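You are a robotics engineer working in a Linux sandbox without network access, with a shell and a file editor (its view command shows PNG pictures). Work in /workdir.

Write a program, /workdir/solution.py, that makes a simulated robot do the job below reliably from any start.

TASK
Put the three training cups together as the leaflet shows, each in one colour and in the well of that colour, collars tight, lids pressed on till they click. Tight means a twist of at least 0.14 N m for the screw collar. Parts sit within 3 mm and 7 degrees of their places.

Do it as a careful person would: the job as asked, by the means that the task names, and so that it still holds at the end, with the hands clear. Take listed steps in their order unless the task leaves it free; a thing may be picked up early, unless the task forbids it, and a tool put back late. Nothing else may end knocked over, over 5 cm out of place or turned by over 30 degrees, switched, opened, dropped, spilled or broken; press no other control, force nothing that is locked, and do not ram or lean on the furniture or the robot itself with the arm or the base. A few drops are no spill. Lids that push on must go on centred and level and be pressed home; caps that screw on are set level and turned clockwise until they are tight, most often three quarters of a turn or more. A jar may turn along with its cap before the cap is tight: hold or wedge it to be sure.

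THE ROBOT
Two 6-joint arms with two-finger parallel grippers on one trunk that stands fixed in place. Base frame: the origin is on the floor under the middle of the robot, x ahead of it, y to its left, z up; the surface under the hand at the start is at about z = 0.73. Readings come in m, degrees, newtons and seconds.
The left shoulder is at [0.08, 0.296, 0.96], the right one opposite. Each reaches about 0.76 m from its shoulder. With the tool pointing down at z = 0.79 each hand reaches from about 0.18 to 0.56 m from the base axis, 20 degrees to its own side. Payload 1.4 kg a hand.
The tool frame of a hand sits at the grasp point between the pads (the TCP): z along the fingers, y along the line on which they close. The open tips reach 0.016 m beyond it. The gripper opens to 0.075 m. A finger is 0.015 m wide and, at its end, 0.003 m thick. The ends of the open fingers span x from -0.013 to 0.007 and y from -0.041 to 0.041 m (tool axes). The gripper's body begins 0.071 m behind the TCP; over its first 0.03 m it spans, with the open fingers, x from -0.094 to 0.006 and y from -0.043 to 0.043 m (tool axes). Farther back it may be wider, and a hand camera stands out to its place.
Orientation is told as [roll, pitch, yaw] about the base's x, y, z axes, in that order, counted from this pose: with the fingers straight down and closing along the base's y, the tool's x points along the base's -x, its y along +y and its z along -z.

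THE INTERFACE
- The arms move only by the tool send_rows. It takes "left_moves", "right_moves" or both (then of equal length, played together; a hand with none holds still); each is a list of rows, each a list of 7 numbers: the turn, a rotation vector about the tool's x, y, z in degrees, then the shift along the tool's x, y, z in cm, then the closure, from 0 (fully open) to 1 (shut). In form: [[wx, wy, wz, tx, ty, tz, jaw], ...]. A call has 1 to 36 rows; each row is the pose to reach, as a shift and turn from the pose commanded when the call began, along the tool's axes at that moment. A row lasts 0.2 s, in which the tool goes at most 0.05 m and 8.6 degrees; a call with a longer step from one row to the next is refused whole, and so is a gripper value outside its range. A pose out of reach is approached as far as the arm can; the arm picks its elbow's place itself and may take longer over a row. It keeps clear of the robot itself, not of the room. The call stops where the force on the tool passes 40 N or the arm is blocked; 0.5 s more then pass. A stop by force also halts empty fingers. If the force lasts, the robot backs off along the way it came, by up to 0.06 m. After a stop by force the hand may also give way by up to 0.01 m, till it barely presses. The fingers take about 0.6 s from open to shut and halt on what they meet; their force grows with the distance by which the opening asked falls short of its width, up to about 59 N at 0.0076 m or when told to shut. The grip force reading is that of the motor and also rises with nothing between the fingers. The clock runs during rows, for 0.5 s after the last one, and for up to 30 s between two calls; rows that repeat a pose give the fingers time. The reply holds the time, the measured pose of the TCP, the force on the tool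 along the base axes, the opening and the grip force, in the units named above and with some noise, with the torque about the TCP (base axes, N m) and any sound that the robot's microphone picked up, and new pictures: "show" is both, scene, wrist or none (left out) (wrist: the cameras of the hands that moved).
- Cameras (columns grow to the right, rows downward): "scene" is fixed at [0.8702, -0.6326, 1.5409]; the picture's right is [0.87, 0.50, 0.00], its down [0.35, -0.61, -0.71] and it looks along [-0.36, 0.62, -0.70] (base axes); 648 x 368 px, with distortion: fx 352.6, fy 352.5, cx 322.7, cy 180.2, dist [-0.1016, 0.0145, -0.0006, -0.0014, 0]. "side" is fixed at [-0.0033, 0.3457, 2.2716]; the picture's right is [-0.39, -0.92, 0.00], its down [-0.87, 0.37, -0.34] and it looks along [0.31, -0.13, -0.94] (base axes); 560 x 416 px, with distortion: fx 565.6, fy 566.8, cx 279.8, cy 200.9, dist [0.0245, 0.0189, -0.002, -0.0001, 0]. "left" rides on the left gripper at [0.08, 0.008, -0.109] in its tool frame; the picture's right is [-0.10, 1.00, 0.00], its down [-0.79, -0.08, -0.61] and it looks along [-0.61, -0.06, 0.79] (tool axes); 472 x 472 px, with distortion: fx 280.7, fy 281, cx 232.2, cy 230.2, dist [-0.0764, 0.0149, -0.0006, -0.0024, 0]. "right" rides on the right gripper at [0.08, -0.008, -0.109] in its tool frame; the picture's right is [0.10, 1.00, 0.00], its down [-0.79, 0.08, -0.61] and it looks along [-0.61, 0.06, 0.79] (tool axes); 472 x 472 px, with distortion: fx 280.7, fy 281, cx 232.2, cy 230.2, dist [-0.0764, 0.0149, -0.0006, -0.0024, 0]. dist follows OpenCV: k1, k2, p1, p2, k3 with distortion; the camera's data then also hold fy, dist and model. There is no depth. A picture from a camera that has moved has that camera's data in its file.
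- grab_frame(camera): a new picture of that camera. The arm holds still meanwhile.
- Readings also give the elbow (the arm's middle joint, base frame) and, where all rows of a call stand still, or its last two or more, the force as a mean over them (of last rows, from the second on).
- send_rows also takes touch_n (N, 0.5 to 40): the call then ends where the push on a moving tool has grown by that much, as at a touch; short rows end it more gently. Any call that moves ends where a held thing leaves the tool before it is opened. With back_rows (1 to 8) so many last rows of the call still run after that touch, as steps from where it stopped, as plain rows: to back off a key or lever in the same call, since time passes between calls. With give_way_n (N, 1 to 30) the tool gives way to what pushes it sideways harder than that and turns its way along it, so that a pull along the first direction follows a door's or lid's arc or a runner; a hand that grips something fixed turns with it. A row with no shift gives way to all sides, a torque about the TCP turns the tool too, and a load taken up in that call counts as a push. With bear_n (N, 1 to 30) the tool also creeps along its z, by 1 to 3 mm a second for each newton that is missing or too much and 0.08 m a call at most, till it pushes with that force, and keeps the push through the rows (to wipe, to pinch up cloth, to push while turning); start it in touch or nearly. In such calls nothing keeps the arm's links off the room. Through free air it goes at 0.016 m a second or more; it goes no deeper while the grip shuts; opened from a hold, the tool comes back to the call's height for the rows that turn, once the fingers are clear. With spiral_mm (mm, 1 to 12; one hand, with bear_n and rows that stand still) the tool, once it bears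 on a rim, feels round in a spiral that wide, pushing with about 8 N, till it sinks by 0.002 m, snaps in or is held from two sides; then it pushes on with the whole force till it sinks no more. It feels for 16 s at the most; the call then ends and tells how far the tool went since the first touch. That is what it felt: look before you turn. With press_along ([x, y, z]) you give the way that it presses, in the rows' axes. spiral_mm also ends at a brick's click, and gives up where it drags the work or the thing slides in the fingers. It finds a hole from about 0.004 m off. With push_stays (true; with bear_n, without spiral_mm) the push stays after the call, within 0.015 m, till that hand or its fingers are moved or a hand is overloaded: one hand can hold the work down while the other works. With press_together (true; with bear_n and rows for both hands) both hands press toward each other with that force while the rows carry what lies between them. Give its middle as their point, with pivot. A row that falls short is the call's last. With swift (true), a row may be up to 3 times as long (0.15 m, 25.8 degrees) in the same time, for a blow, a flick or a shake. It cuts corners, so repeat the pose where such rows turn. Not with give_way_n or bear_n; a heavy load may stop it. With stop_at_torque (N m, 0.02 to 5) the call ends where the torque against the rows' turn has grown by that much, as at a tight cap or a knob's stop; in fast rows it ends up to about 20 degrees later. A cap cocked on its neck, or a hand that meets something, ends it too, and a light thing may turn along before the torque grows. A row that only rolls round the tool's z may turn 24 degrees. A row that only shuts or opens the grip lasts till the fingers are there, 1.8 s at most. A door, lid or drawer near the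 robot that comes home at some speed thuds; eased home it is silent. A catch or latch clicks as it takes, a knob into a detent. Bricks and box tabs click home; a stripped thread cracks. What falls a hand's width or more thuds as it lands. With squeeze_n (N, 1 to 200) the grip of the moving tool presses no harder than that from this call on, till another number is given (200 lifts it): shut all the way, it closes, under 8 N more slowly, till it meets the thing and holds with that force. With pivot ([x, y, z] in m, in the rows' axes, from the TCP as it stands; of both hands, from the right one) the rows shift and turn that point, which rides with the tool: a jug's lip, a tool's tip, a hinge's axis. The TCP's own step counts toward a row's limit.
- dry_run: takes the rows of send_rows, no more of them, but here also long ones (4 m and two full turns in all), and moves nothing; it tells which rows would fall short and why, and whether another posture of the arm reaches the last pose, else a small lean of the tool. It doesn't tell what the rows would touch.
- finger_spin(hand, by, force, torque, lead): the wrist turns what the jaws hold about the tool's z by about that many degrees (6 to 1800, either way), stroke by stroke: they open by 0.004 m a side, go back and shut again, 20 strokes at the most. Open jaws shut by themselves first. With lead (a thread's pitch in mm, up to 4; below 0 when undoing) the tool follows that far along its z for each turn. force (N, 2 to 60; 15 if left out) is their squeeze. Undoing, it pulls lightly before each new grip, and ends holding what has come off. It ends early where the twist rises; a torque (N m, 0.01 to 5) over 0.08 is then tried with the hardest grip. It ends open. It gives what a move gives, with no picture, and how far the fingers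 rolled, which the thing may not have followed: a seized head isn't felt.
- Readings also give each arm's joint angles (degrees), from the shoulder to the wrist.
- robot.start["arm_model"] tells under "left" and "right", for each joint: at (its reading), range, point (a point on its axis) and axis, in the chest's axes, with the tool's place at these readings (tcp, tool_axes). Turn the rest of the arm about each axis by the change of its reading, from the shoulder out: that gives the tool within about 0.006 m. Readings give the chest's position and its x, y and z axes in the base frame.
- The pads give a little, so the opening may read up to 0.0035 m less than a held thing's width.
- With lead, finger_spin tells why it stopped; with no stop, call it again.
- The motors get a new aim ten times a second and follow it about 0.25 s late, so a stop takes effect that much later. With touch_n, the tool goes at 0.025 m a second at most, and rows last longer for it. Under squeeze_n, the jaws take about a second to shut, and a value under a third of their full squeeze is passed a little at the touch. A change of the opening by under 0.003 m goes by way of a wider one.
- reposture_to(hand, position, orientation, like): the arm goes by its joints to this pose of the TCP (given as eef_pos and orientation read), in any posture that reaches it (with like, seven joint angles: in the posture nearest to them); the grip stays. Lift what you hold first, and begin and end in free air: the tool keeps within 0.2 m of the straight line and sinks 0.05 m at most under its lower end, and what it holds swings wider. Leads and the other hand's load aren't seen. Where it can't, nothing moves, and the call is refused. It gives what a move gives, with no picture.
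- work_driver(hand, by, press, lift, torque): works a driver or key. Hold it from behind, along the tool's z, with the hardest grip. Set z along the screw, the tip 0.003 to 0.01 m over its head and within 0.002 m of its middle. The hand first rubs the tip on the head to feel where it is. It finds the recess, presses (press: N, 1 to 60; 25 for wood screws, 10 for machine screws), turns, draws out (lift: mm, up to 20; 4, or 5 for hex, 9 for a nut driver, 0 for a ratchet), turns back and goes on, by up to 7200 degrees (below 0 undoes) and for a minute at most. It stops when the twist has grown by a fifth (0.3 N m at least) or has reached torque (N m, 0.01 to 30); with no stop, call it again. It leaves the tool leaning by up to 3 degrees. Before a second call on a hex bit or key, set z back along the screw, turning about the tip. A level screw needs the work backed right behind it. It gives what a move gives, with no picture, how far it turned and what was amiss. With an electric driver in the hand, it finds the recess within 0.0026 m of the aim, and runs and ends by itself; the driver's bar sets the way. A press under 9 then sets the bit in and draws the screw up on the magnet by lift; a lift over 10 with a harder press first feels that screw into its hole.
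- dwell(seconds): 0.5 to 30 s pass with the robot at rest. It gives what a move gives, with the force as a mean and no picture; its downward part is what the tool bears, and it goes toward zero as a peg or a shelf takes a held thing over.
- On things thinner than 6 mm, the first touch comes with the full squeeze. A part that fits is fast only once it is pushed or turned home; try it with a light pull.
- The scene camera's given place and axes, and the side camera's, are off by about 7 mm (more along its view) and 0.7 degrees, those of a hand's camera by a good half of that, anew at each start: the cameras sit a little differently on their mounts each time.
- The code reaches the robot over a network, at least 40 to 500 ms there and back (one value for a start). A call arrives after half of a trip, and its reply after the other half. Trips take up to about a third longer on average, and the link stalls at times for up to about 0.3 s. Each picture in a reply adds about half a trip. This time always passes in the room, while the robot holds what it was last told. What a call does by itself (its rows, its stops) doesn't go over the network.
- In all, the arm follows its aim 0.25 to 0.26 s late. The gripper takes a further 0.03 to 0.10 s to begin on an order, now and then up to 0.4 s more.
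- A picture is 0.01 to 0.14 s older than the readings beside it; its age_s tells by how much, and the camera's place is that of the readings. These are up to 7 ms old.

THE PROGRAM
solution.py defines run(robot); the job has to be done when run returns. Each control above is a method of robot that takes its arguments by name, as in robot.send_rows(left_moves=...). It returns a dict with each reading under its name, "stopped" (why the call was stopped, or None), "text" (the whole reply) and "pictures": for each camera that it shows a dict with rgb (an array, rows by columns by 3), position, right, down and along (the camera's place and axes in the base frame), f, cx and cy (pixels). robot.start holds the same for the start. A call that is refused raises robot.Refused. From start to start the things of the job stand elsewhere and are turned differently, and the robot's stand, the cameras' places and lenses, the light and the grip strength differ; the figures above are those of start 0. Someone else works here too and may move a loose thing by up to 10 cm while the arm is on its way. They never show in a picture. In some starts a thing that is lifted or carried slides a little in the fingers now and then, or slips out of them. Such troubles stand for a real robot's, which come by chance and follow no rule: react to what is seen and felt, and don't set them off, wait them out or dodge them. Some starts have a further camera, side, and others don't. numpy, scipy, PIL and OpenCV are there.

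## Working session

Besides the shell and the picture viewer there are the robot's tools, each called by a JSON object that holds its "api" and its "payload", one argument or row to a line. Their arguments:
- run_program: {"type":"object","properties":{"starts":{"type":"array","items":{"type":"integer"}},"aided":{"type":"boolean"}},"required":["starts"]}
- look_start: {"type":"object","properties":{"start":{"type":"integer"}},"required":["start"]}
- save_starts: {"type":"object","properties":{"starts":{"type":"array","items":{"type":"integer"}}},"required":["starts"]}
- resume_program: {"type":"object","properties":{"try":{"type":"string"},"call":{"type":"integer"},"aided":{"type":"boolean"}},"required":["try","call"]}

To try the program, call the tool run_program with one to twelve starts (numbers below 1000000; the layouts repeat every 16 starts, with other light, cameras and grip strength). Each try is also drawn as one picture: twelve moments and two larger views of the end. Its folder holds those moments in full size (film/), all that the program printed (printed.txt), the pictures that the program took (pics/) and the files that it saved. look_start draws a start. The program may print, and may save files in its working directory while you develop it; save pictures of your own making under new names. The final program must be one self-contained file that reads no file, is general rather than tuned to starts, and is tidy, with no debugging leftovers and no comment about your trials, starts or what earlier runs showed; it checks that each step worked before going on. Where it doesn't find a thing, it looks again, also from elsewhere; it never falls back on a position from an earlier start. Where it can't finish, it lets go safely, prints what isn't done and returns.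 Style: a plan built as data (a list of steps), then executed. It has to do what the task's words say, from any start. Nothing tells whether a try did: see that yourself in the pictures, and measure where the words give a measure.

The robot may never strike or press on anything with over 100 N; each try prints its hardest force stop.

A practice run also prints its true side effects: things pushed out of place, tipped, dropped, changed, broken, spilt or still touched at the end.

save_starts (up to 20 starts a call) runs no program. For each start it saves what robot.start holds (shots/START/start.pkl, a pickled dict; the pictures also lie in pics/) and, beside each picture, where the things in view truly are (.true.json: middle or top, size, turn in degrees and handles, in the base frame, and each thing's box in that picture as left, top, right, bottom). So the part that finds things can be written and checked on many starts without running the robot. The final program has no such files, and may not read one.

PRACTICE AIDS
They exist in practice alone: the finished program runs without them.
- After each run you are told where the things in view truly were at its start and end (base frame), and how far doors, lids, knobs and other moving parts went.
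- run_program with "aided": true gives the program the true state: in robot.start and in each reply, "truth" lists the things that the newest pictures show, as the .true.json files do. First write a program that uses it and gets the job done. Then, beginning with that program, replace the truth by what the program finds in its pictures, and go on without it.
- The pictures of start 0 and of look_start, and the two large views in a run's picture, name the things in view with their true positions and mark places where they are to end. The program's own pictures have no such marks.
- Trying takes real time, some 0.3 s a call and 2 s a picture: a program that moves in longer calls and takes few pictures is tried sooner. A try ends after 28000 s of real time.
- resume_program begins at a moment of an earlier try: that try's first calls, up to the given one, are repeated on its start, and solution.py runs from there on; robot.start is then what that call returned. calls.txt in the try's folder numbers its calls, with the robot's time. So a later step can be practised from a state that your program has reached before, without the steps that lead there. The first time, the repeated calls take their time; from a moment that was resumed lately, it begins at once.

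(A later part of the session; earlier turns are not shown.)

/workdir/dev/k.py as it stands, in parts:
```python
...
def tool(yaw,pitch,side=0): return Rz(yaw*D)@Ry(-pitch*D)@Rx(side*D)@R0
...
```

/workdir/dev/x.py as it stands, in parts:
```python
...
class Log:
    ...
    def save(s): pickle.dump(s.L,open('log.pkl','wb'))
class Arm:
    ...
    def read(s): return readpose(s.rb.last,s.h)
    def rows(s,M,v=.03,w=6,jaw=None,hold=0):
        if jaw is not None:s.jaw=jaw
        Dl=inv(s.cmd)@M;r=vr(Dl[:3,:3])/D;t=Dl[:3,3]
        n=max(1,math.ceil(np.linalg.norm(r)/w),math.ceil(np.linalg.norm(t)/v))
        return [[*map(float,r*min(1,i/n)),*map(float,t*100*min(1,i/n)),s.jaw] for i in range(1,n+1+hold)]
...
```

View /workdir/v/a.png

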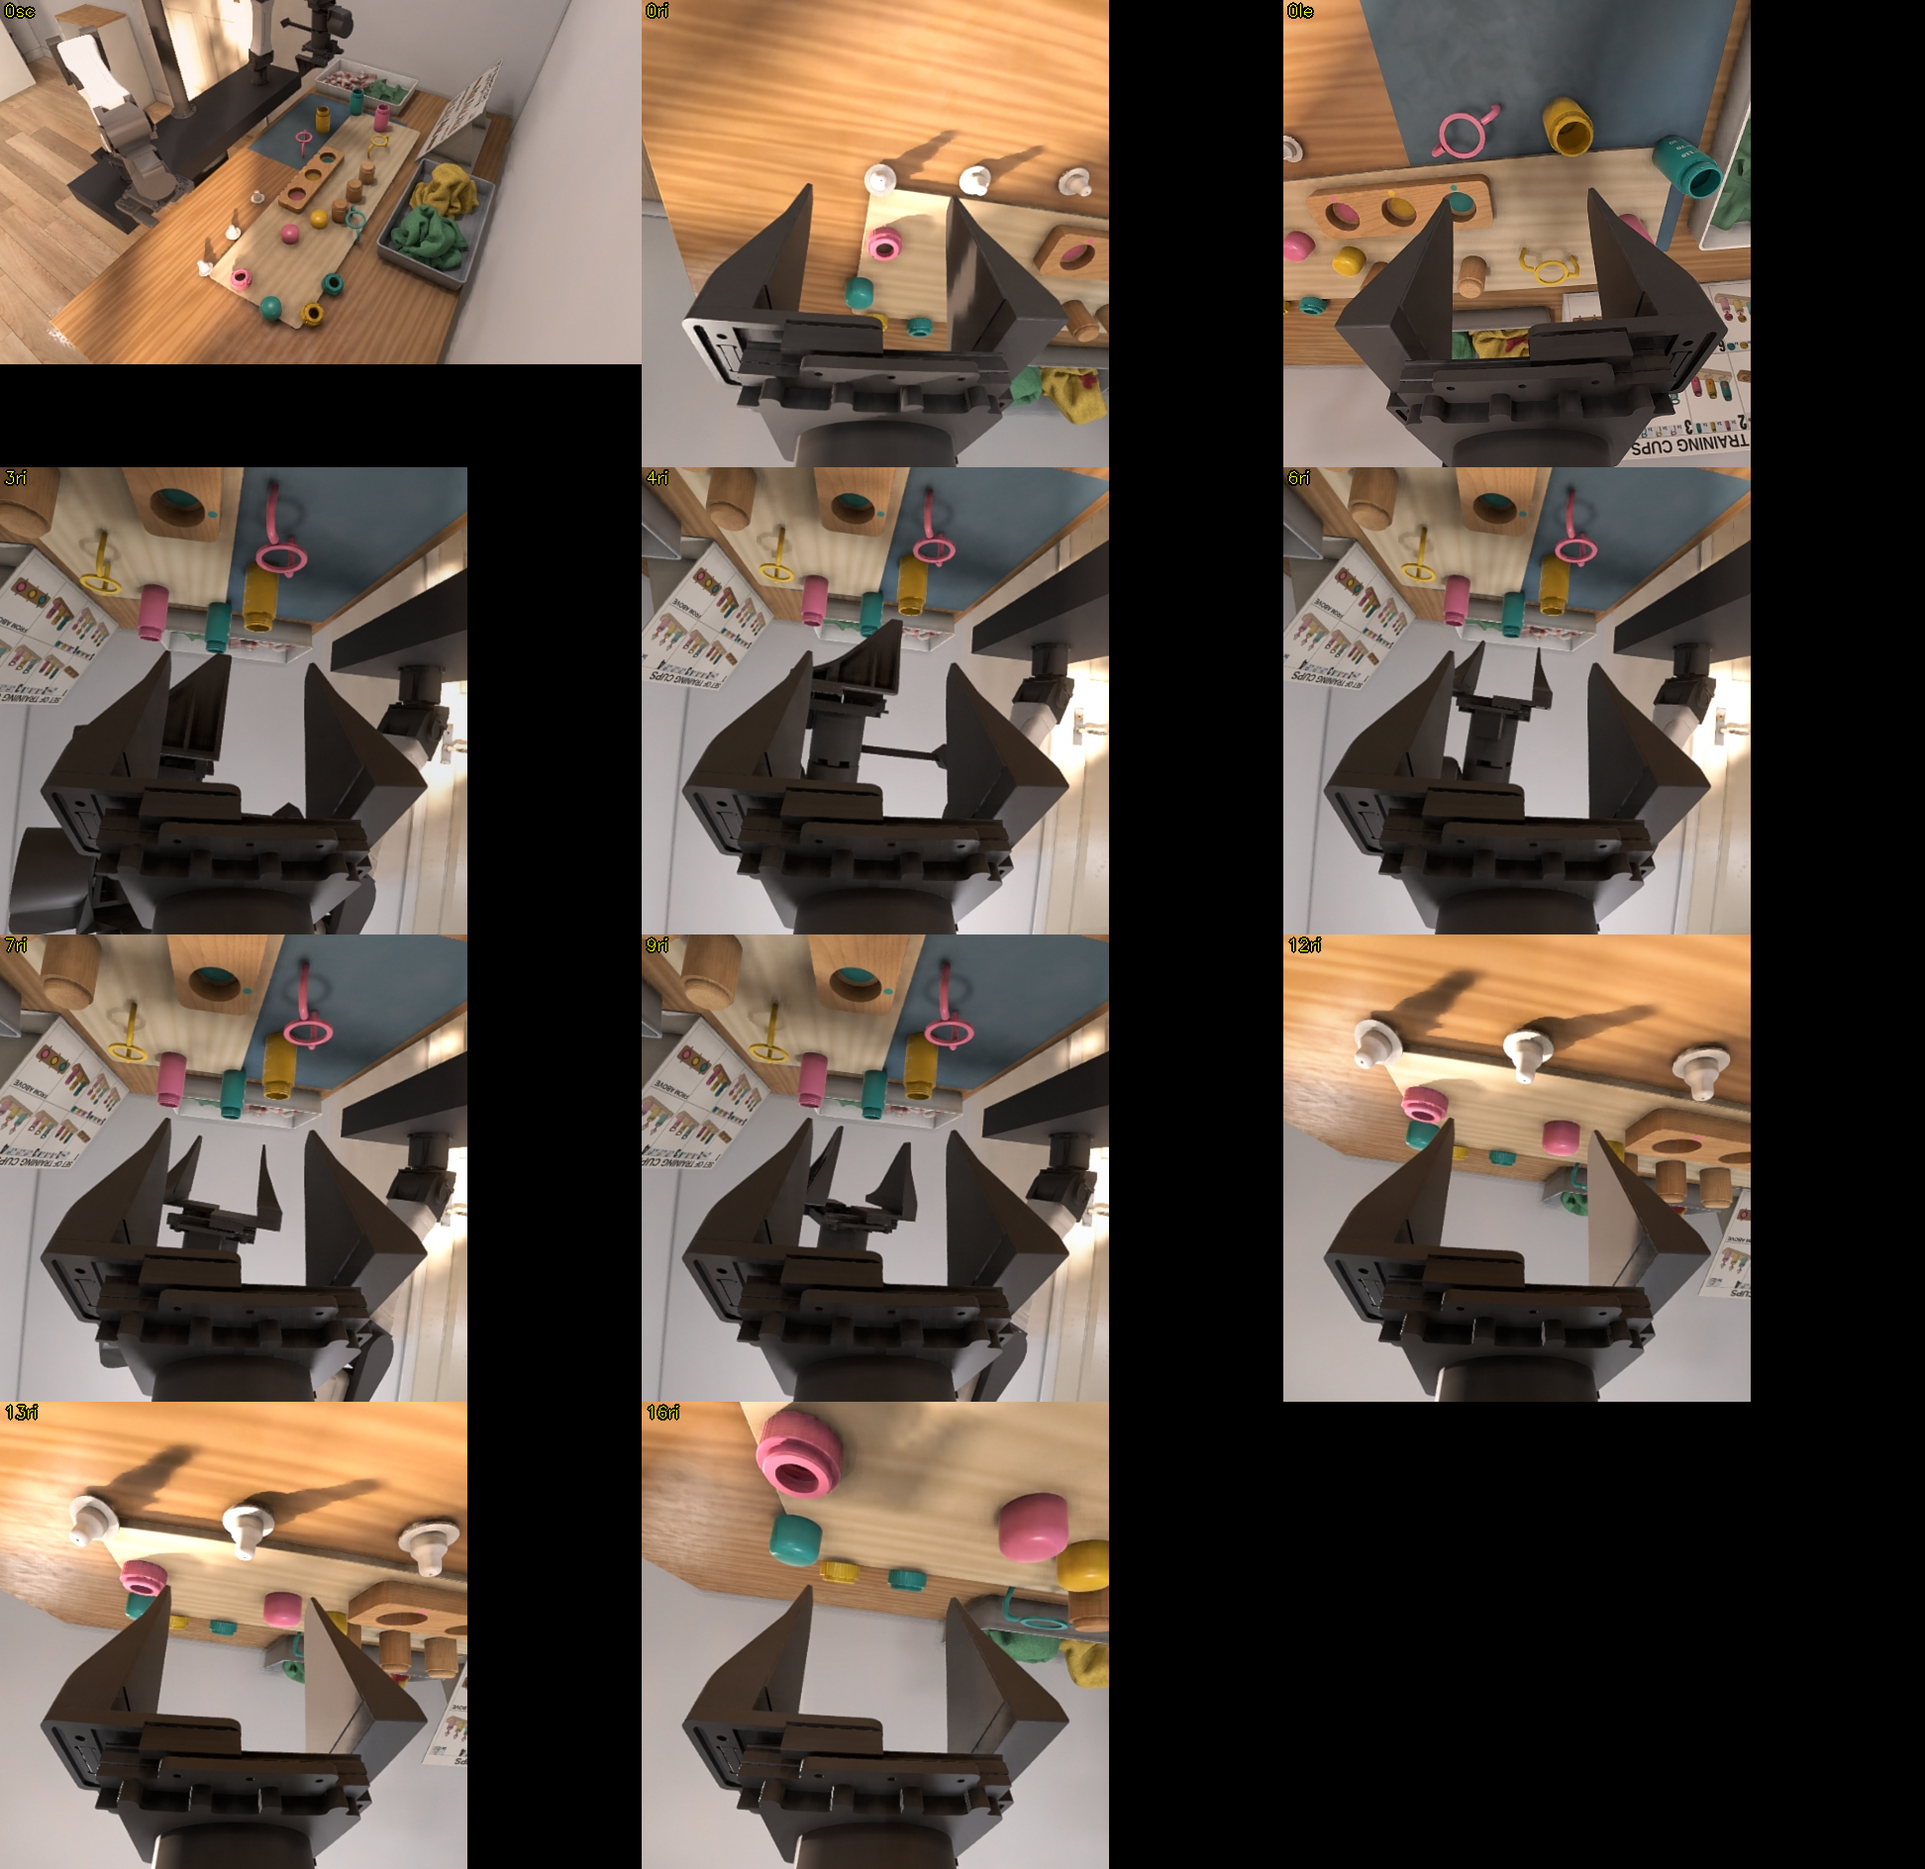

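```bash
cd /workdir; df -h . | tail -1; cat > solution.py <<'E'
import sys,os
sys.path.insert(0,'/workdir/dev')
from y import *
SURVEY=[(-8,.33,.97,10,0),(25,.33,.97,10,-25),(22,.49,.93,27,10),(-8,.50,.93,27,-20),(-36,.52,.93,30,15),(-42,.36,.97,12,25)]
def run(robot):
    rb=Log(robot);T_={}
    def note(r):
        for t in r.get('truth',[]): T_[t['name'],round(t['centre'][0],2),round(t['centre'][1],2)]=t
    note(robot.start)
    def jgo(a,M,**k):
        q0=ik(a.h,a.cmd)[0];q1=ik(a.h,M)[0];n=int(np.abs(q1-q0).sum()/7)+2
        for lo in range(0,n,36):
            Ms=[fk(a.h,q0+(q1-q0)*(i+1)/n) for i in range(lo,min(n,lo+36))];rows=[]
            for X in Ms:
                Dl=inv(a.cmd)@X;rows.append([*map(float,vr(Dl[:3,:3])/D),*map(float,Dl[:3,3]*100),0])
            r=rb.send_rows(**{a.h+'_moves':rows},**(k if lo+36>=n else {}));a.cmd=a.read() if r['stopped'] else Ms[-1]
        note(r)
    def polar(h,az,r,z,p,w): g=SG[h];return T(tool(g*(az+w),p),[.06+r*math.cos(az*D),g*(.3+r*math.sin(az*D)),z])
    try:
        A={h:Arm(rb,h) for h in SG}
        for h in SG: jgo(A[h],polar(h,25,.33,.97,10,0))
        for h in SG:
            for v in SURVEY: jgo(A[h],polar(h,*v),show='wrist')
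            jgo(A[h],polar(h,25,.33,.97,10,0))
        for h in SG:
            for t in sorted(T_.values(),key=lambda t:t['centre'][1]):
                c=t['centre']
                if (c[1]>0)!=(h=='left') or 'holder' in t['name']: continue
                a=math.degrees(math.atan2(c[1]-.3*SG[h],c[0]-.06))
                for p in range(10,70,3):
                    M=T(tool(a,p),[c[0],c[1],max(t['foot_top_z'][1]+.05,.83)])@T(np.eye(3),[0,0,-.01])
                    if ok(h,M,.5): break
                Mh=T(M[:3,:3],[*(M[:2,3]-.04*np.array([math.cos(a*D),math.sin(a*D)])),.92])
                jgo(A[h],Mh);jgo(A[h],M,show='wrist');jgo(A[h],Mh)
            jgo(A[h],polar(h,25,.33,.97,10,0))
    finally: rb.save()
E
```

```text
/dev/vda        252G  2.0G   80G   3% /
```

{"api": "run_program", "payload": {
  "starts": [17,20,21,23,24,25,26,28,29,30],
  "aided": true
}}

```text
start 17: the program crashed; ended at 83 s after 31 calls; force stops 0; side effects: none; picture: runs/018_start17/film.png
truly, at the start (base frame, m): training cup middle [0.493, 0.282, 0.79], turned -143.0 degrees; handle ring middle [0.59, 0.176, 0.77], turned -114.0 degrees; drinking spout middle [0.343, -0.125, 0.749], turned 169.0 degrees; training cup middle [0.318, 0.346, 0.756], turned -90.0 degrees; handle ring middle [0.6, 0.08, 0.771], turned -90.0 degrees; drinking spout middle [0.656, -0.147, 0.76], turned 121.0 degrees; training cup middle [0.593, 0.275, 0.79], turned -137.0 degrees; handle ring middle [0.651, -0.036, 0.77], turned -19.0 degrees; drinking spout middle [0.48, -0.203, 0.76], turned -140.0 degrees; screw collar middle [0.515, -0.43, 0.753], turned 9.0 degrees; cup lid middle [0.63, -0.226, 0.758], turned -67.0 degrees; screw collar middle [0.612, -0.47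, 0.742], turned -19.0 degrees; cup lid middle [0.425, -0.461, 0.753], turned -90.0 degrees; screw collar middle [0.432, -0.31, 0.753], turned -117.0 degrees; cup lid middle [0.35, -0.297, 0.747], turned 108.0 degrees; checked tea towel middle [0.274, 0.58, 0.748]
truly, at the end (base frame, m): training cup middle [0.493, 0.282, 0.79], turned -143.0 degrees; handle ring middle [0.59, 0.176, 0.77], turned -114.0 degrees; drinking spout middle [0.343, -0.125, 0.749], turned 169.0 degrees; training cup middle [0.318, 0.346, 0.756], turned -90.0 degrees; handle ring middle [0.6, 0.08, 0.771], turned -90.0 degrees; drinking spout middle [0.656, -0.147, 0.76], turned 121.0 degrees; training cup middle [0.593, 0.275, 0.79], turned -137.0 degrees; handle ring middle [0.651, -0.036, 0.77], turned -19.0 degrees; drinking spout middle [0.48, -0.203, 0.76], turned -140.0 degrees; screw collar middle [0.515, -0.43, 0.753], turned 9.0 degrees; cup lid middle [0.63, -0.226, 0.758], turned -67.0 degrees; screw collar middle [0.612, -0.47, 0.742], turned -19.0 degrees; cup lid middle [0.425, -0.461, 0.753], turned -90.0 degrees; screw collar middle [0.432, -0.31, 0.753], turned -117.0 degrees; cup lid middle [0.35, -0.297, 0.747], turned 108.0 degrees; checked tea towel middle [0.274, 0.58, 0.748]
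Traceback (most recent call last):
  File "solution.py", line 31, in run
    M=T(tool(a,p),[c[0],c[1],max(t['foot_top_z'][1]+.05,.83)])@T(np.eye(3),[0,0,-.01])
                                 ~^^^^^^^^^^^^^^
KeyError: 'foot_top_z'

start 20: the program crashed; ended at 97 s after 34 calls; force stops 0; side effects: none; picture: runs/018_start20/film.png
truly, at the start (base frame, m): training cup middle [0.598, 0.347, 0.79], turned -174.0 degrees; handle ring middle [0.6, -0.05, 0.771], turned -90.0 degrees; drinking spout middle [0.588, -0.404, 0.755], turned -9.0 degrees; training cup middle [0.509, 0.408, 0.79], turned -79.0 degrees; handle ring middle [0.59, 0.193, 0.77], turned -70.0 degrees; drinking spout middle [0.591, -0.289, 0.76], turned 77.0 degrees; training cup middle [0.34, 0.232, 0.779], turned 58.0 degrees; handle ring middle [0.677, 0.068, 0.748], turned -108.0 degrees; drinking spout middle [0.66, -0.364, 0.76], turned 160.0 degrees; screw collar middle [0.503, -0.425, 0.742], turned 33.0 degrees; cup lid middle [0.365, -0.213, 0.747], turned 38.0 degrees; screw collar middle [0.53, -0.184, 0.753], turned -88.0 degrees; cup lid middle [0.474, -0.339, 0.758], turned -55.0 degrees; screw collar middle [0.348, -0.034, 0.742], turned 150.0 degrees; cup lid middle [0.653, -0.141, 0.758], turned 41.0 degrees; checked tea towel middle [0.274, 0.63, 0.748]
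truly, at the end (base frame, m): training cup middle [0.598, 0.347, 0.79], turned -174.0 degrees; handle ring middle [0.6, -0.05, 0.771], turned -90.0 degrees; drinking spout middle [0.588, -0.404, 0.755], turned -9.0 degrees; training cup middle [0.509, 0.408, 0.79], turned -79.0 degrees; handle ring middle [0.59, 0.193, 0.77], turned -70.0 degrees; drinking spout middle [0.591, -0.289, 0.76], turned 77.0 degrees; training cup middle [0.34, 0.232, 0.779], turned 58.0 degrees; handle ring middle [0.677, 0.068, 0.748], turned -108.0 degrees; drinking spout middle [0.66, -0.364, 0.76], turned 160.0 degrees; screw collar middle [0.503, -0.425, 0.742], turned 33.0 degrees; cup lid middle [0.365, -0.213, 0.747], turned 38.0 degrees; screw collar middle [0.53, -0.184, 0.753], turned -88.0 degrees; cup lid middle [0.474, -0.339, 0.758], turned -55.0 degrees; screw collar middle [0.348, -0.034, 0.742], turned 150.0 degrees; cup lid middle [0.653, -0.141, 0.758], turned 41.0 degrees; green napkin middle [0.456, 0.634, 0.745]
Traceback (most recent call last):
  File "solution.py", line 31, in run
    M=T(tool(a,p),[c[0],c[1],max(t['foot_top_z'][1]+.05,.83)])@T(np.eye(3),[0,0,-.01])
                                 ~^^^^^^^^^^^^^^
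KeyError: 'foot_top_z'

start 21: the program crashed; ended at 88 s after 28 calls; force stops 0; side effects: none; picture: runs/018_start21/film.png
truly, at the start (base frame, m): training cup middle [0.329, 0.191, 0.756], turned 91.0 degrees; handle ring middle [0.484, -0.343, 0.77], turned 121.0 degrees; drinking spout middle [0.352, -0.027, 0.749], turned -104.0 degrees; training cup middle [0.594, 0.114, 0.79], turned 150.0 degrees; handle ring middle [0.6, 0.03, 0.771], turned -90.0 degrees; drinking spout middle [0.343, -0.429, 0.749], turned -4.0 degrees; training cup middle [0.519, 0.265, 0.79], turned -90.0 degrees; handle ring middle [0.6, -0.06, 0.771], turned -90.0 degrees; drinking spout middle [0.616, -0.341, 0.76], turned -52.0 degrees; screw collar middle [0.352, -0.325, 0.742], turned -99.0 degrees; cup lid middle [0.416, -0.506, 0.754], turned 6.0 degrees; screw collar middle [0.335, -0.156, 0.742], turned -170.0 degrees; cup lid middle [0.684, -0.264, 0.756], turned -123.0 degrees; screw collar middle [0.52, -0.524, 0.742], turned 66.0 degrees; cup lid middle [0.608, -0.521, 0.747], turned 177.0 degrees; cup holder middle [0.455, -0.06, 0.754], turned -90.0 degrees
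truly, at the end (base frame, m): training cup middle [0.329, 0.191, 0.756], turned 91.0 degrees; handle ring middle [0.484, -0.343, 0.77], turned 121.0 degrees; training cup middle [0.594, 0.114, 0.79], turned 150.0 degrees; handle ring middle [0.6, 0.03, 0.771], turned -90.0 degrees; drinking spout middle [0.343, -0.429, 0.749], turned -4.0 degrees; training cup middle [0.519, 0.265, 0.79], turned -90.0 degrees; handle ring middle [0.6, -0.06, 0.771], turned -90.0 degrees; drinking spout middle [0.616, -0.341, 0.76], turned -52.0 degrees; screw collar middle [0.352, -0.325, 0.742], turned -99.0 degrees; cup lid middle [0.416, -0.506, 0.754], turned 6.0 degrees; screw collar middle [0.335, -0.156, 0.742], turned -170.0 degrees; cup lid middle [0.684, -0.264, 0.756], turned -123.0 degrees; screw collar middle [0.52, -0.524, 0.742], turned 66.0 degrees; cup lid middle [0.608, -0.521, 0.747], turned 177.0 degrees; green napkin middle [0.456, 0.534, 0.745]; linen basket middle [0.365, 0.535, 0.76], turned -90.0 degrees
Traceback (most recent call last):
  File "solution.py", line 31, in run
    M=T(tool(a,p),[c[0],c[1],max(t['foot_top_z'][1]+.05,.83)])@T(np.eye(3),[0,0,-.01])
                                 ~^^^^^^^^^^^^^^
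KeyError: 'foot_top_z'

start 23: the program crashed; ended at 88 s after 34 calls; force stops 0; side effects: none; picture: runs/018_start23/film.png
truly, at the start (base frame, m): training cup middle [0.604, 0.308, 0.79], turned -16.0 degrees; handle ring middle [0.639, -0.108, 0.764], turned -90.0 degrees; drinking spout middle [0.346, -0.299, 0.749], turned -167.0 degrees; training cup middle [0.545, 0.226, 0.79], turned 86.0 degrees; handle ring middle [0.436, 0.287, 0.752], turned 64.0 degrees; drinking spout middle [0.358, -0.224, 0.749], turned -168.0 degrees; training cup middle [0.495, 0.465, 0.79], turned 74.0 degrees; handle ring middle [0.649, 0.071, 0.77], turned -168.0 degrees; drinking spout middle [0.527, -0.153, 0.76], turned -154.0 degrees; screw collar middle [0.355, -0.075, 0.742], turned -104.0 degrees; cup lid middle [0.607, -0.235, 0.758], turned -11.0 degrees; screw collar middle [0.502, -0.232, 0.753], turned -74.0 degrees; cup lid middle [0.696, -0.191, 0.753], turned 96.0 degrees; screw collar middle [0.456, -0.425, 0.742], turned 141.0 degrees; cup lid middle [0.696, -0.293, 0.753], turned 161.0 degrees; cup holder middle [0.455, 0.04, 0.754], turned -90.0 degrees
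truly, at the end (base frame, m): training cup middle [0.604, 0.308, 0.79], turned -16.0 degrees; handle ring middle [0.639, -0.108, 0.764], turned -90.0 degrees; drinking spout middle [0.346, -0.299, 0.749], turned -167.0 degrees; training cup middle [0.545, 0.226, 0.79], turned 86.0 degrees; handle ring middle [0.436, 0.287, 0.752], turned 64.0 degrees; drinking spout middle [0.358, -0.224, 0.749], turned -168.0 degrees; training cup middle [0.495, 0.465, 0.79], turned 74.0 degrees; handle ring middle [0.649, 0.071, 0.77], turned -168.0 degrees; drinking spout middle [0.527, -0.153, 0.76], turned -154.0 degrees; screw collar middle [0.355, -0.075, 0.742], turned -104.0 degrees; cup lid middle [0.607, -0.235, 0.758], turned -11.0 degrees; screw collar middle [0.502, -0.232, 0.753], turned -74.0 degrees; cup lid middle [0.696, -0.191, 0.753], turned 96.0 degrees; screw collar middle [0.456, -0.425, 0.742], turned 141.0 degrees; cup lid middle [0.696, -0.293, 0.753], turned 161.0 degrees; green napkin middle [0.456, 0.634, 0.745]
Traceback (most recent call last):
  File "solution.py", line 31, in run
    M=T(tool(a,p),[c[0],c[1],max(t['foot_top_z'][1]+.05,.83)])@T(np.eye(3),[0,0,-.01])
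                                 ~^^^^^^^^^^^^^^
KeyError: 'foot_top_z'

start 24: the program crashed; ended at 94 s after 37 calls; force stops 0; side effects: none; picture: runs/018_start24/film.png
truly, at the start (base frame, m): training cup middle [0.328, 0.413, 0.756], turned -99.0 degrees; handle ring middle [0.6, -0.05, 0.771], turned -90.0 degrees; drinking spout middle [0.361, 0.04, 0.749], turned -98.0 degrees; training cup middle [0.509, 0.24, 0.79], turned -102.0 degrees; handle ring middle [0.656, 0.23, 0.77], turned 3.0 degrees; drinking spout middle [0.573, -0.33, 0.76], turned 49.0 degrees; training cup middle [0.556, 0.365, 0.79], turned -136.0 degrees; handle ring middle [0.6, 0.04, 0.771], turned -90.0 degrees; drinking spout middle [0.377, -0.325, 0.754], turned -100.0 degrees; screw collar middle [0.427, -0.412, 0.748], turned 106.0 degrees; cup lid middle [0.588, -0.409, 0.754], turned 84.0 degrees; screw collar middle [0.699, -0.271, 0.748], turned 93.0 degrees; cup lid middle [0.489, -0.155, 0.758], turned 169.0 degrees; screw collar middle [0.669, -0.155, 0.753], turned 126.0 degrees; cup lid middle [0.576, -0.192, 0.758], turned -65.0 degrees; cup holder middle [0.455, 0.04, 0.754], turned -90.0 degrees
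truly, at the end (base frame, m): training cup middle [0.328, 0.413, 0.756], turned -99.0 degrees; handle ring middle [0.6, -0.05, 0.771], turned -90.0 degrees; drinking spout middle [0.349, 0.113, 0.749], turned -100.0 degrees; training cup middle [0.509, 0.24, 0.79], turned -102.0 degrees; handle ring middle [0.656, 0.23, 0.77], turned 3.0 degrees; drinking spout middle [0.573, -0.33, 0.76], turned 49.0 degrees; training cup middle [0.556, 0.365, 0.79], turned -136.0 degrees; handle ring middle [0.6, 0.04, 0.771], turned -90.0 degrees; drinking spout middle [0.377, -0.325, 0.754], turned -100.0 degrees; screw collar middle [0.427, -0.412, 0.748], turned 106.0 degrees; cup lid middle [0.588, -0.409, 0.754], turned 84.0 degrees; screw collar middle [0.699, -0.271, 0.748], turned 93.0 degrees; cup lid middle [0.489, -0.155, 0.758], turned 169.0 degrees; screw collar middle [0.669, -0.155, 0.753], turned 126.0 degrees; cup lid middle [0.576, -0.192, 0.758], turned -65.0 degrees; checked tea towel middle [0.274, 0.63, 0.748]
Traceback (most recent call last):
  File "solution.py", line 31, in run
    M=T(tool(a,p),[c[0],c[1],max(t['foot_top_z'][1]+.05,.83)])@T(np.eye(3),[0,0,-.01])
                                 ~^^^^^^^^^^^^^^
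KeyError: 'foot_top_z'

start 25: the program crashed; ended at 100 s after 37 calls; force stops 0; side effects: none; picture: runs/018_start25/film.png
truly, at the start (base frame, m): training cup middle [0.539, 0.527, 0.79], turned -161.0 degrees; handle ring middle [0.658, 0.042, 0.764], turned 139.0 degrees; drinking spout middle [0.434, -0.151, 0.76], turned -69.0 degrees; training cup middle [0.366, 0.412, 0.779], turned 32.0 degrees; handle ring middle [0.645, 0.298, 0.752], turned 152.0 degrees; drinking spout middle [0.365, -0.034, 0.749], turned 71.0 degrees; training cup middle [0.537, 0.34, 0.79], turned -70.0 degrees; handle ring middle [0.341, 0.23, 0.759], turned 171.0 degrees; drinking spout middle [0.644, -0.246, 0.76], turned -149.0 degrees; screw collar middle [0.521, -0.316, 0.748], turned 145.0 degrees; cup lid middle [0.535, -0.159, 0.758], turned 99.0 degrees; screw collar middle [0.4, -0.266, 0.753], turned -116.0 degrees; cup lid middle [0.653, -0.106, 0.758], turned 114.0 degrees; screw collar middle [0.515, -0.075, 0.753], turned 180.0 degrees; cup lid middle [0.348, -0.169, 0.747], turned -170.0 degrees; cup holder middle [0.455, 0.14, 0.754], turned -90.0 degrees
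truly, at the end (base frame, m): training cup middle [0.539, 0.527, 0.79], turned -161.0 degrees; handle ring middle [0.658, 0.042, 0.764], turned 139.0 degrees; drinking spout middle [0.434, -0.151, 0.76], turned -69.0 degrees; training cup middle [0.366, 0.412, 0.779], turned 32.0 degrees; handle ring middle [0.645, 0.298, 0.752], turned 152.0 degrees; drinking spout middle [0.365, -0.034, 0.749], turned 71.0 degrees; training cup middle [0.537, 0.34, 0.79], turned -70.0 degrees; handle ring middle [0.341, 0.23, 0.759], turned 171.0 degrees; drinking spout middle [0.644, -0.246, 0.76], turned -149.0 degrees; screw collar middle [0.521, -0.316, 0.748], turned 145.0 degrees; cup lid middle [0.535, -0.159, 0.758], turned 99.0 degrees; screw collar middle [0.4, -0.266, 0.753], turned -116.0 degrees; cup lid middle [0.653, -0.106, 0.758], turned 114.0 degrees; screw collar middle [0.515, -0.075, 0.753], turned 180.0 degrees; cup lid middle [0.348, -0.169, 0.747], turned -170.0 degrees; green napkin middle [0.456, 0.734, 0.745]
Traceback (most recent call last):
  File "solution.py", line 31, in run
    M=T(tool(a,p),[c[0],c[1],max(t['foot_top_z'][1]+.05,.83)])@T(np.eye(3),[0,0,-.01])
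                                 ~^^^^^^^^^^^^^^
KeyError: 'foot_top_z'

start 26: the program crashed; ended at 88 s after 31 calls; force stops 0; side effects: none; picture: runs/018_start26/film.png
truly, at the start (base frame, m): training cup middle [0.681, 0.273, 0.79], turned 173.0 degrees; handle ring middle [0.656, -0.02, 0.756], turned 80.0 degrees; drinking spout middle [0.409, -0.004, 0.749], turned -19.0 degrees; training cup middle [0.387, 0.182, 0.779], turned -55.0 degrees; handle ring middle [0.61, 0.453, 0.77], turned 123.0 degrees; drinking spout middle [0.605, -0.103, 0.76], turned -162.0 degrees; training cup middle [0.403, 0.322, 0.779], turned 67.0 degrees; handle ring middle [0.592, 0.155, 0.756], turned -162.0 degrees; drinking spout middle [0.4, -0.098, 0.749], turned -77.0 degrees; screw collar middle [0.561, -0.216, 0.753], turned 126.0 degrees; cup lid middle [0.528, -0.316, 0.747], turned 68.0 degrees; screw collar middle [0.61, -0.311, 0.749], turned -148.0 degrees; cup lid middle [0.41, -0.211, 0.747], turned -58.0 degrees; screw collar middle [0.507, -0.067, 0.753], turned 143.0 degrees; cup lid middle [0.668, -0.224, 0.758], turned -81.0 degrees; cup holder middle [0.505, 0.14, 0.754], turned -90.0 degrees
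truly, at the end (base frame, m): training cup middle [0.681, 0.273, 0.79], turned 173.0 degrees; handle ring middle [0.656, -0.02, 0.756], turned 80.0 degrees; drinking spout middle [0.409, -0.004, 0.749], turned -19.0 degrees; training cup middle [0.387, 0.182, 0.779], turned -55.0 degrees; handle ring middle [0.61, 0.453, 0.77], turned 123.0 degrees; drinking spout middle [0.605, -0.103, 0.76], turned -162.0 degrees; training cup middle [0.403, 0.322, 0.779], turned 67.0 degrees; handle ring middle [0.592, 0.155, 0.756], turned -162.0 degrees; drinking spout middle [0.4, -0.098, 0.749], turned -77.0 degrees; screw collar middle [0.561, -0.216, 0.753], turned 126.0 degrees; cup lid middle [0.528, -0.316, 0.747], turned 68.0 degrees; screw collar middle [0.61, -0.311, 0.749], turned -148.0 degrees; cup lid middle [0.41, -0.211, 0.747], turned -58.0 degrees; screw collar middle [0.507, -0.067, 0.753], turned 143.0 degrees; cup lid middle [0.668, -0.224, 0.758], turned -81.0 degrees; training cup leaflet middle [0.861, 0.6, 0.863], turned -89.0 degrees
Traceback (most recent call last):
  File "solution.py", line 31, in run
    M=T(tool(a,p),[c[0],c[1],max(t['foot_top_z'][1]+.05,.83)])@T(np.eye(3),[0,0,-.01])
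                                 ~^^^^^^^^^^^^^^
KeyError: 'foot_top_z'

start 28: the program crashed; ended at 99 s after 37 calls; force stops 0; side effects: none; picture: runs/018_start28/film.png
truly, at the start (base frame, m): training cup middle [0.58, 0.212, 0.79], turned 69.0 degrees; handle ring middle [0.645, -0.138, 0.77], turned -18.0 degrees; drinking spout middle [0.693, -0.01, 0.754], turned 151.0 degrees; training cup middle [0.337, 0.345, 0.779], turned -93.0 degrees; handle ring middle [0.6, 0.3, 0.77], turned -84.0 degrees; drinking spout middle [0.692, -0.335, 0.754], turned 132.0 degrees; training cup middle [0.509, 0.411, 0.79], turned 179.0 degrees; handle ring middle [0.676, 0.141, 0.764], turned -17.0 degrees; drinking spout middle [0.338, -0.161, 0.749], turned -60.0 degrees; screw collar middle [0.553, -0.425, 0.742], turned 109.0 degrees; cup lid middle [0.548, -0.261, 0.758], turned 86.0 degrees; screw collar middle [0.532, -0.174, 0.753], turned 167.0 degrees; cup lid middle [0.372, 0.051, 0.753], turned 93.0 degrees; screw collar middle [0.429, -0.204, 0.753], turned 24.0 degrees; cup lid middle [0.42, -0.426, 0.747], turned -16.0 degrees; cup holder middle [0.455, 0.04, 0.754], turned -90.0 degrees
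truly, at the end (base frame, m): training cup middle [0.58, 0.212, 0.79], turned 69.0 degrees; handle ring middle [0.645, -0.138, 0.77], turned -18.0 degrees; drinking spout middle [0.693, -0.01, 0.754], turned 151.0 degrees; training cup middle [0.337, 0.345, 0.779], turned -93.0 degrees; handle ring middle [0.6, 0.3, 0.77], turned -84.0 degrees; drinking spout middle [0.692, -0.335, 0.754], turned 132.0 degrees; training cup middle [0.509, 0.411, 0.79], turned 179.0 degrees; handle ring middle [0.676, 0.141, 0.764], turned -17.0 degrees; drinking spout middle [0.338, -0.161, 0.749], turned -60.0 degrees; screw collar middle [0.553, -0.425, 0.742], turned 109.0 degrees; cup lid middle [0.548, -0.261, 0.758], turned 86.0 degrees; screw collar middle [0.532, -0.174, 0.753], turned 167.0 degrees; cup lid middle [0.372, 0.051, 0.753], turned 93.0 degrees; screw collar middle [0.429, -0.204, 0.753], turned 24.0 degrees; cup lid middle [0.42, -0.426, 0.747], turned -16.0 degrees; green napkin middle [0.456, 0.634, 0.745]
Traceback (most recent call last):
  File "solution.py", line 31, in run
    M=T(tool(a,p),[c[0],c[1],max(t['foot_top_z'][1]+.05,.83)])@T(np.eye(3),[0,0,-.01])
                                 ~^^^^^^^^^^^^^^
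KeyError: 'foot_top_z'

start 29: the program crashed; ended at 92 s after 34 calls; force stops 0; side effects: none; picture: runs/018_start29/film.png
truly, at the start (base frame, m): training cup middle [0.475, 0.284, 0.79], turned 135.0 degrees; handle ring middle [0.599, -0.143, 0.77], turned -14.0 degrees; drinking spout middle [0.56, -0.329, 0.76], turned -151.0 degrees; training cup middle [0.351, 0.389, 0.779], turned -2.0 degrees; handle ring middle [0.604, 0.288, 0.77], turned -100.0 degrees; drinking spout middle [0.445, -0.207, 0.76], turned 176.0 degrees; training cup middle [0.498, 0.436, 0.79], turned -29.0 degrees; handle ring middle [0.574, 0.068, 0.756], turned -71.0 degrees; drinking spout middle [0.34, -0.158, 0.749], turned -8.0 degrees; screw collar middle [0.515, -0.253, 0.753], turned 180.0 degrees; cup lid middle [0.608, -0.411, 0.753], turned 32.0 degrees; screw collar middle [0.362, -0.335, 0.742], turned 82.0 degrees; cup lid middle [0.698, -0.132, 0.753], turned -107.0 degrees; screw collar middle [0.681, -0.308, 0.752], turned -82.0 degrees; cup lid middle [0.492, -0.347, 0.758], turned -174.0 degrees; cup holder middle [0.455, 0.04, 0.754], turned -90.0 degrees
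truly, at the end (base frame, m): training cup middle [0.475, 0.284, 0.79], turned 135.0 degrees; handle ring middle [0.599, -0.143, 0.77], turned -14.0 degrees; drinking spout middle [0.56, -0.329, 0.76], turned -151.0 degrees; training cup middle [0.351, 0.389, 0.779], turned -2.0 degrees; handle ring middle [0.604, 0.288, 0.77], turned -100.0 degrees; drinking spout middle [0.445, -0.207, 0.76], turned 176.0 degrees; training cup middle [0.498, 0.436, 0.79], turned -29.0 degrees; handle ring middle [0.574, 0.068, 0.756], turned -71.0 degrees; drinking spout middle [0.34, -0.158, 0.749], turned -8.0 degrees; screw collar middle [0.515, -0.253, 0.753], turned 180.0 degrees; cup lid middle [0.608, -0.411, 0.753], turned 32.0 degrees; screw collar middle [0.362, -0.335, 0.742], turned 82.0 degrees; cup lid middle [0.698, -0.132, 0.753], turned -107.0 degrees; screw collar middle [0.681, -0.308, 0.752], turned -82.0 degrees; cup lid middle [0.492, -0.347, 0.758], turned -174.0 degrees; green napkin middle [0.456, 0.634, 0.745]
Traceback (most recent call last):
  File "solution.py", line 31, in run
    M=T(tool(a,p),[c[0],c[1],max(t['foot_top_z'][1]+.05,.83)])@T(np.eye(3),[0,0,-.01])
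                                 ~^^^^^^^^^^^^^^
KeyError: 'foot_top_z'

start 30: the program crashed; ended at 100 s after 34 calls; force stops 0; side effects: none; picture: runs/018_start30/film.png
truly, at the start (base frame, m): training cup middle [0.492, 0.347, 0.79], turned -69.0 degrees; handle ring middle [0.701, -0.019, 0.764], turned -39.0 degrees; drinking spout middle [0.509, -0.325, 0.76], turned -2.0 degrees; training cup middle [0.406, 0.264, 0.779], turned -27.0 degrees; handle ring middle [0.642, 0.391, 0.77], turned 98.0 degrees; drinking spout middle [0.452, -0.196, 0.76], turned -99.0 degrees; training cup middle [0.376, 0.425, 0.756], turned 93.0 degrees; handle ring middle [0.723, 0.222, 0.764], turned 18.0 degrees; drinking spout middle [0.724, -0.304, 0.76], turned 138.0 degrees; screw collar middle [0.732, -0.124, 0.751], turned -158.0 degrees; cup lid middle [0.434, -0.363, 0.747], turned 53.0 degrees; screw collar middle [0.415, -0.27, 0.742], turned 122.0 degrees; cup lid middle [0.403, 0.04, 0.747], turned 82.0 degrees; screw collar middle [0.633, -0.14, 0.753], turned -120.0 degrees; cup lid middle [0.614, -0.351, 0.755], turned -85.0 degrees; cup holder middle [0.505, 0.09, 0.754], turned -90.0 degrees
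truly, at the end (base frame, m): training cup middle [0.492, 0.347, 0.79], turned -69.0 degrees; handle ring middle [0.701, -0.019, 0.764], turned -39.0 degrees; drinking spout middle [0.509, -0.325, 0.76], turned -2.0 degrees; training cup middle [0.406, 0.264, 0.779], turned -27.0 degrees; handle ring middle [0.642, 0.391, 0.77], turned 98.0 degrees; drinking spout middle [0.452, -0.196, 0.76], turned -99.0 degrees; training cup middle [0.376, 0.425, 0.756], turned 93.0 degrees; handle ring middle [0.723, 0.222, 0.764], turned 18.0 degrees; drinking spout middle [0.724, -0.304, 0.76], turned 138.0 degrees; screw collar middle [0.732, -0.124, 0.751], turned -158.0 degrees; cup lid middle [0.434, -0.363, 0.747], turned 53.0 degrees; screw collar middle [0.415, -0.27, 0.742], turned 122.0 degrees; cup lid middle [0.403, 0.04, 0.747], turned 82.0 degrees; screw collar middle [0.633, -0.14, 0.753], turned -120.0 degrees; cup lid middle [0.614, -0.351, 0.755], turned -85.0 degrees; checked tea towel middle [0.324, 0.68, 0.748]
Traceback (most recent call last):
  File "solution.py", line 31, in run
    M=T(tool(a,p),[c[0],c[1],max(t['foot_top_z'][1]+.05,.83)])@T(np.eye(3),[0,0,-.01])
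                                 ~^^^^^^^^^^^^^^
KeyError: 'foot_top_z'
```

```bash
cd /workdir; du -sh runs/018*; 
```

```text
24M	runs/018_start17
25M	runs/018_start20
23M	runs/018_start21
25M	runs/018_start23
27M	runs/018_start24
26M	runs/018_start25
24M	runs/018_start26
26M	runs/018_start28
25M	runs/018_start29
25M	runs/018_start30
```

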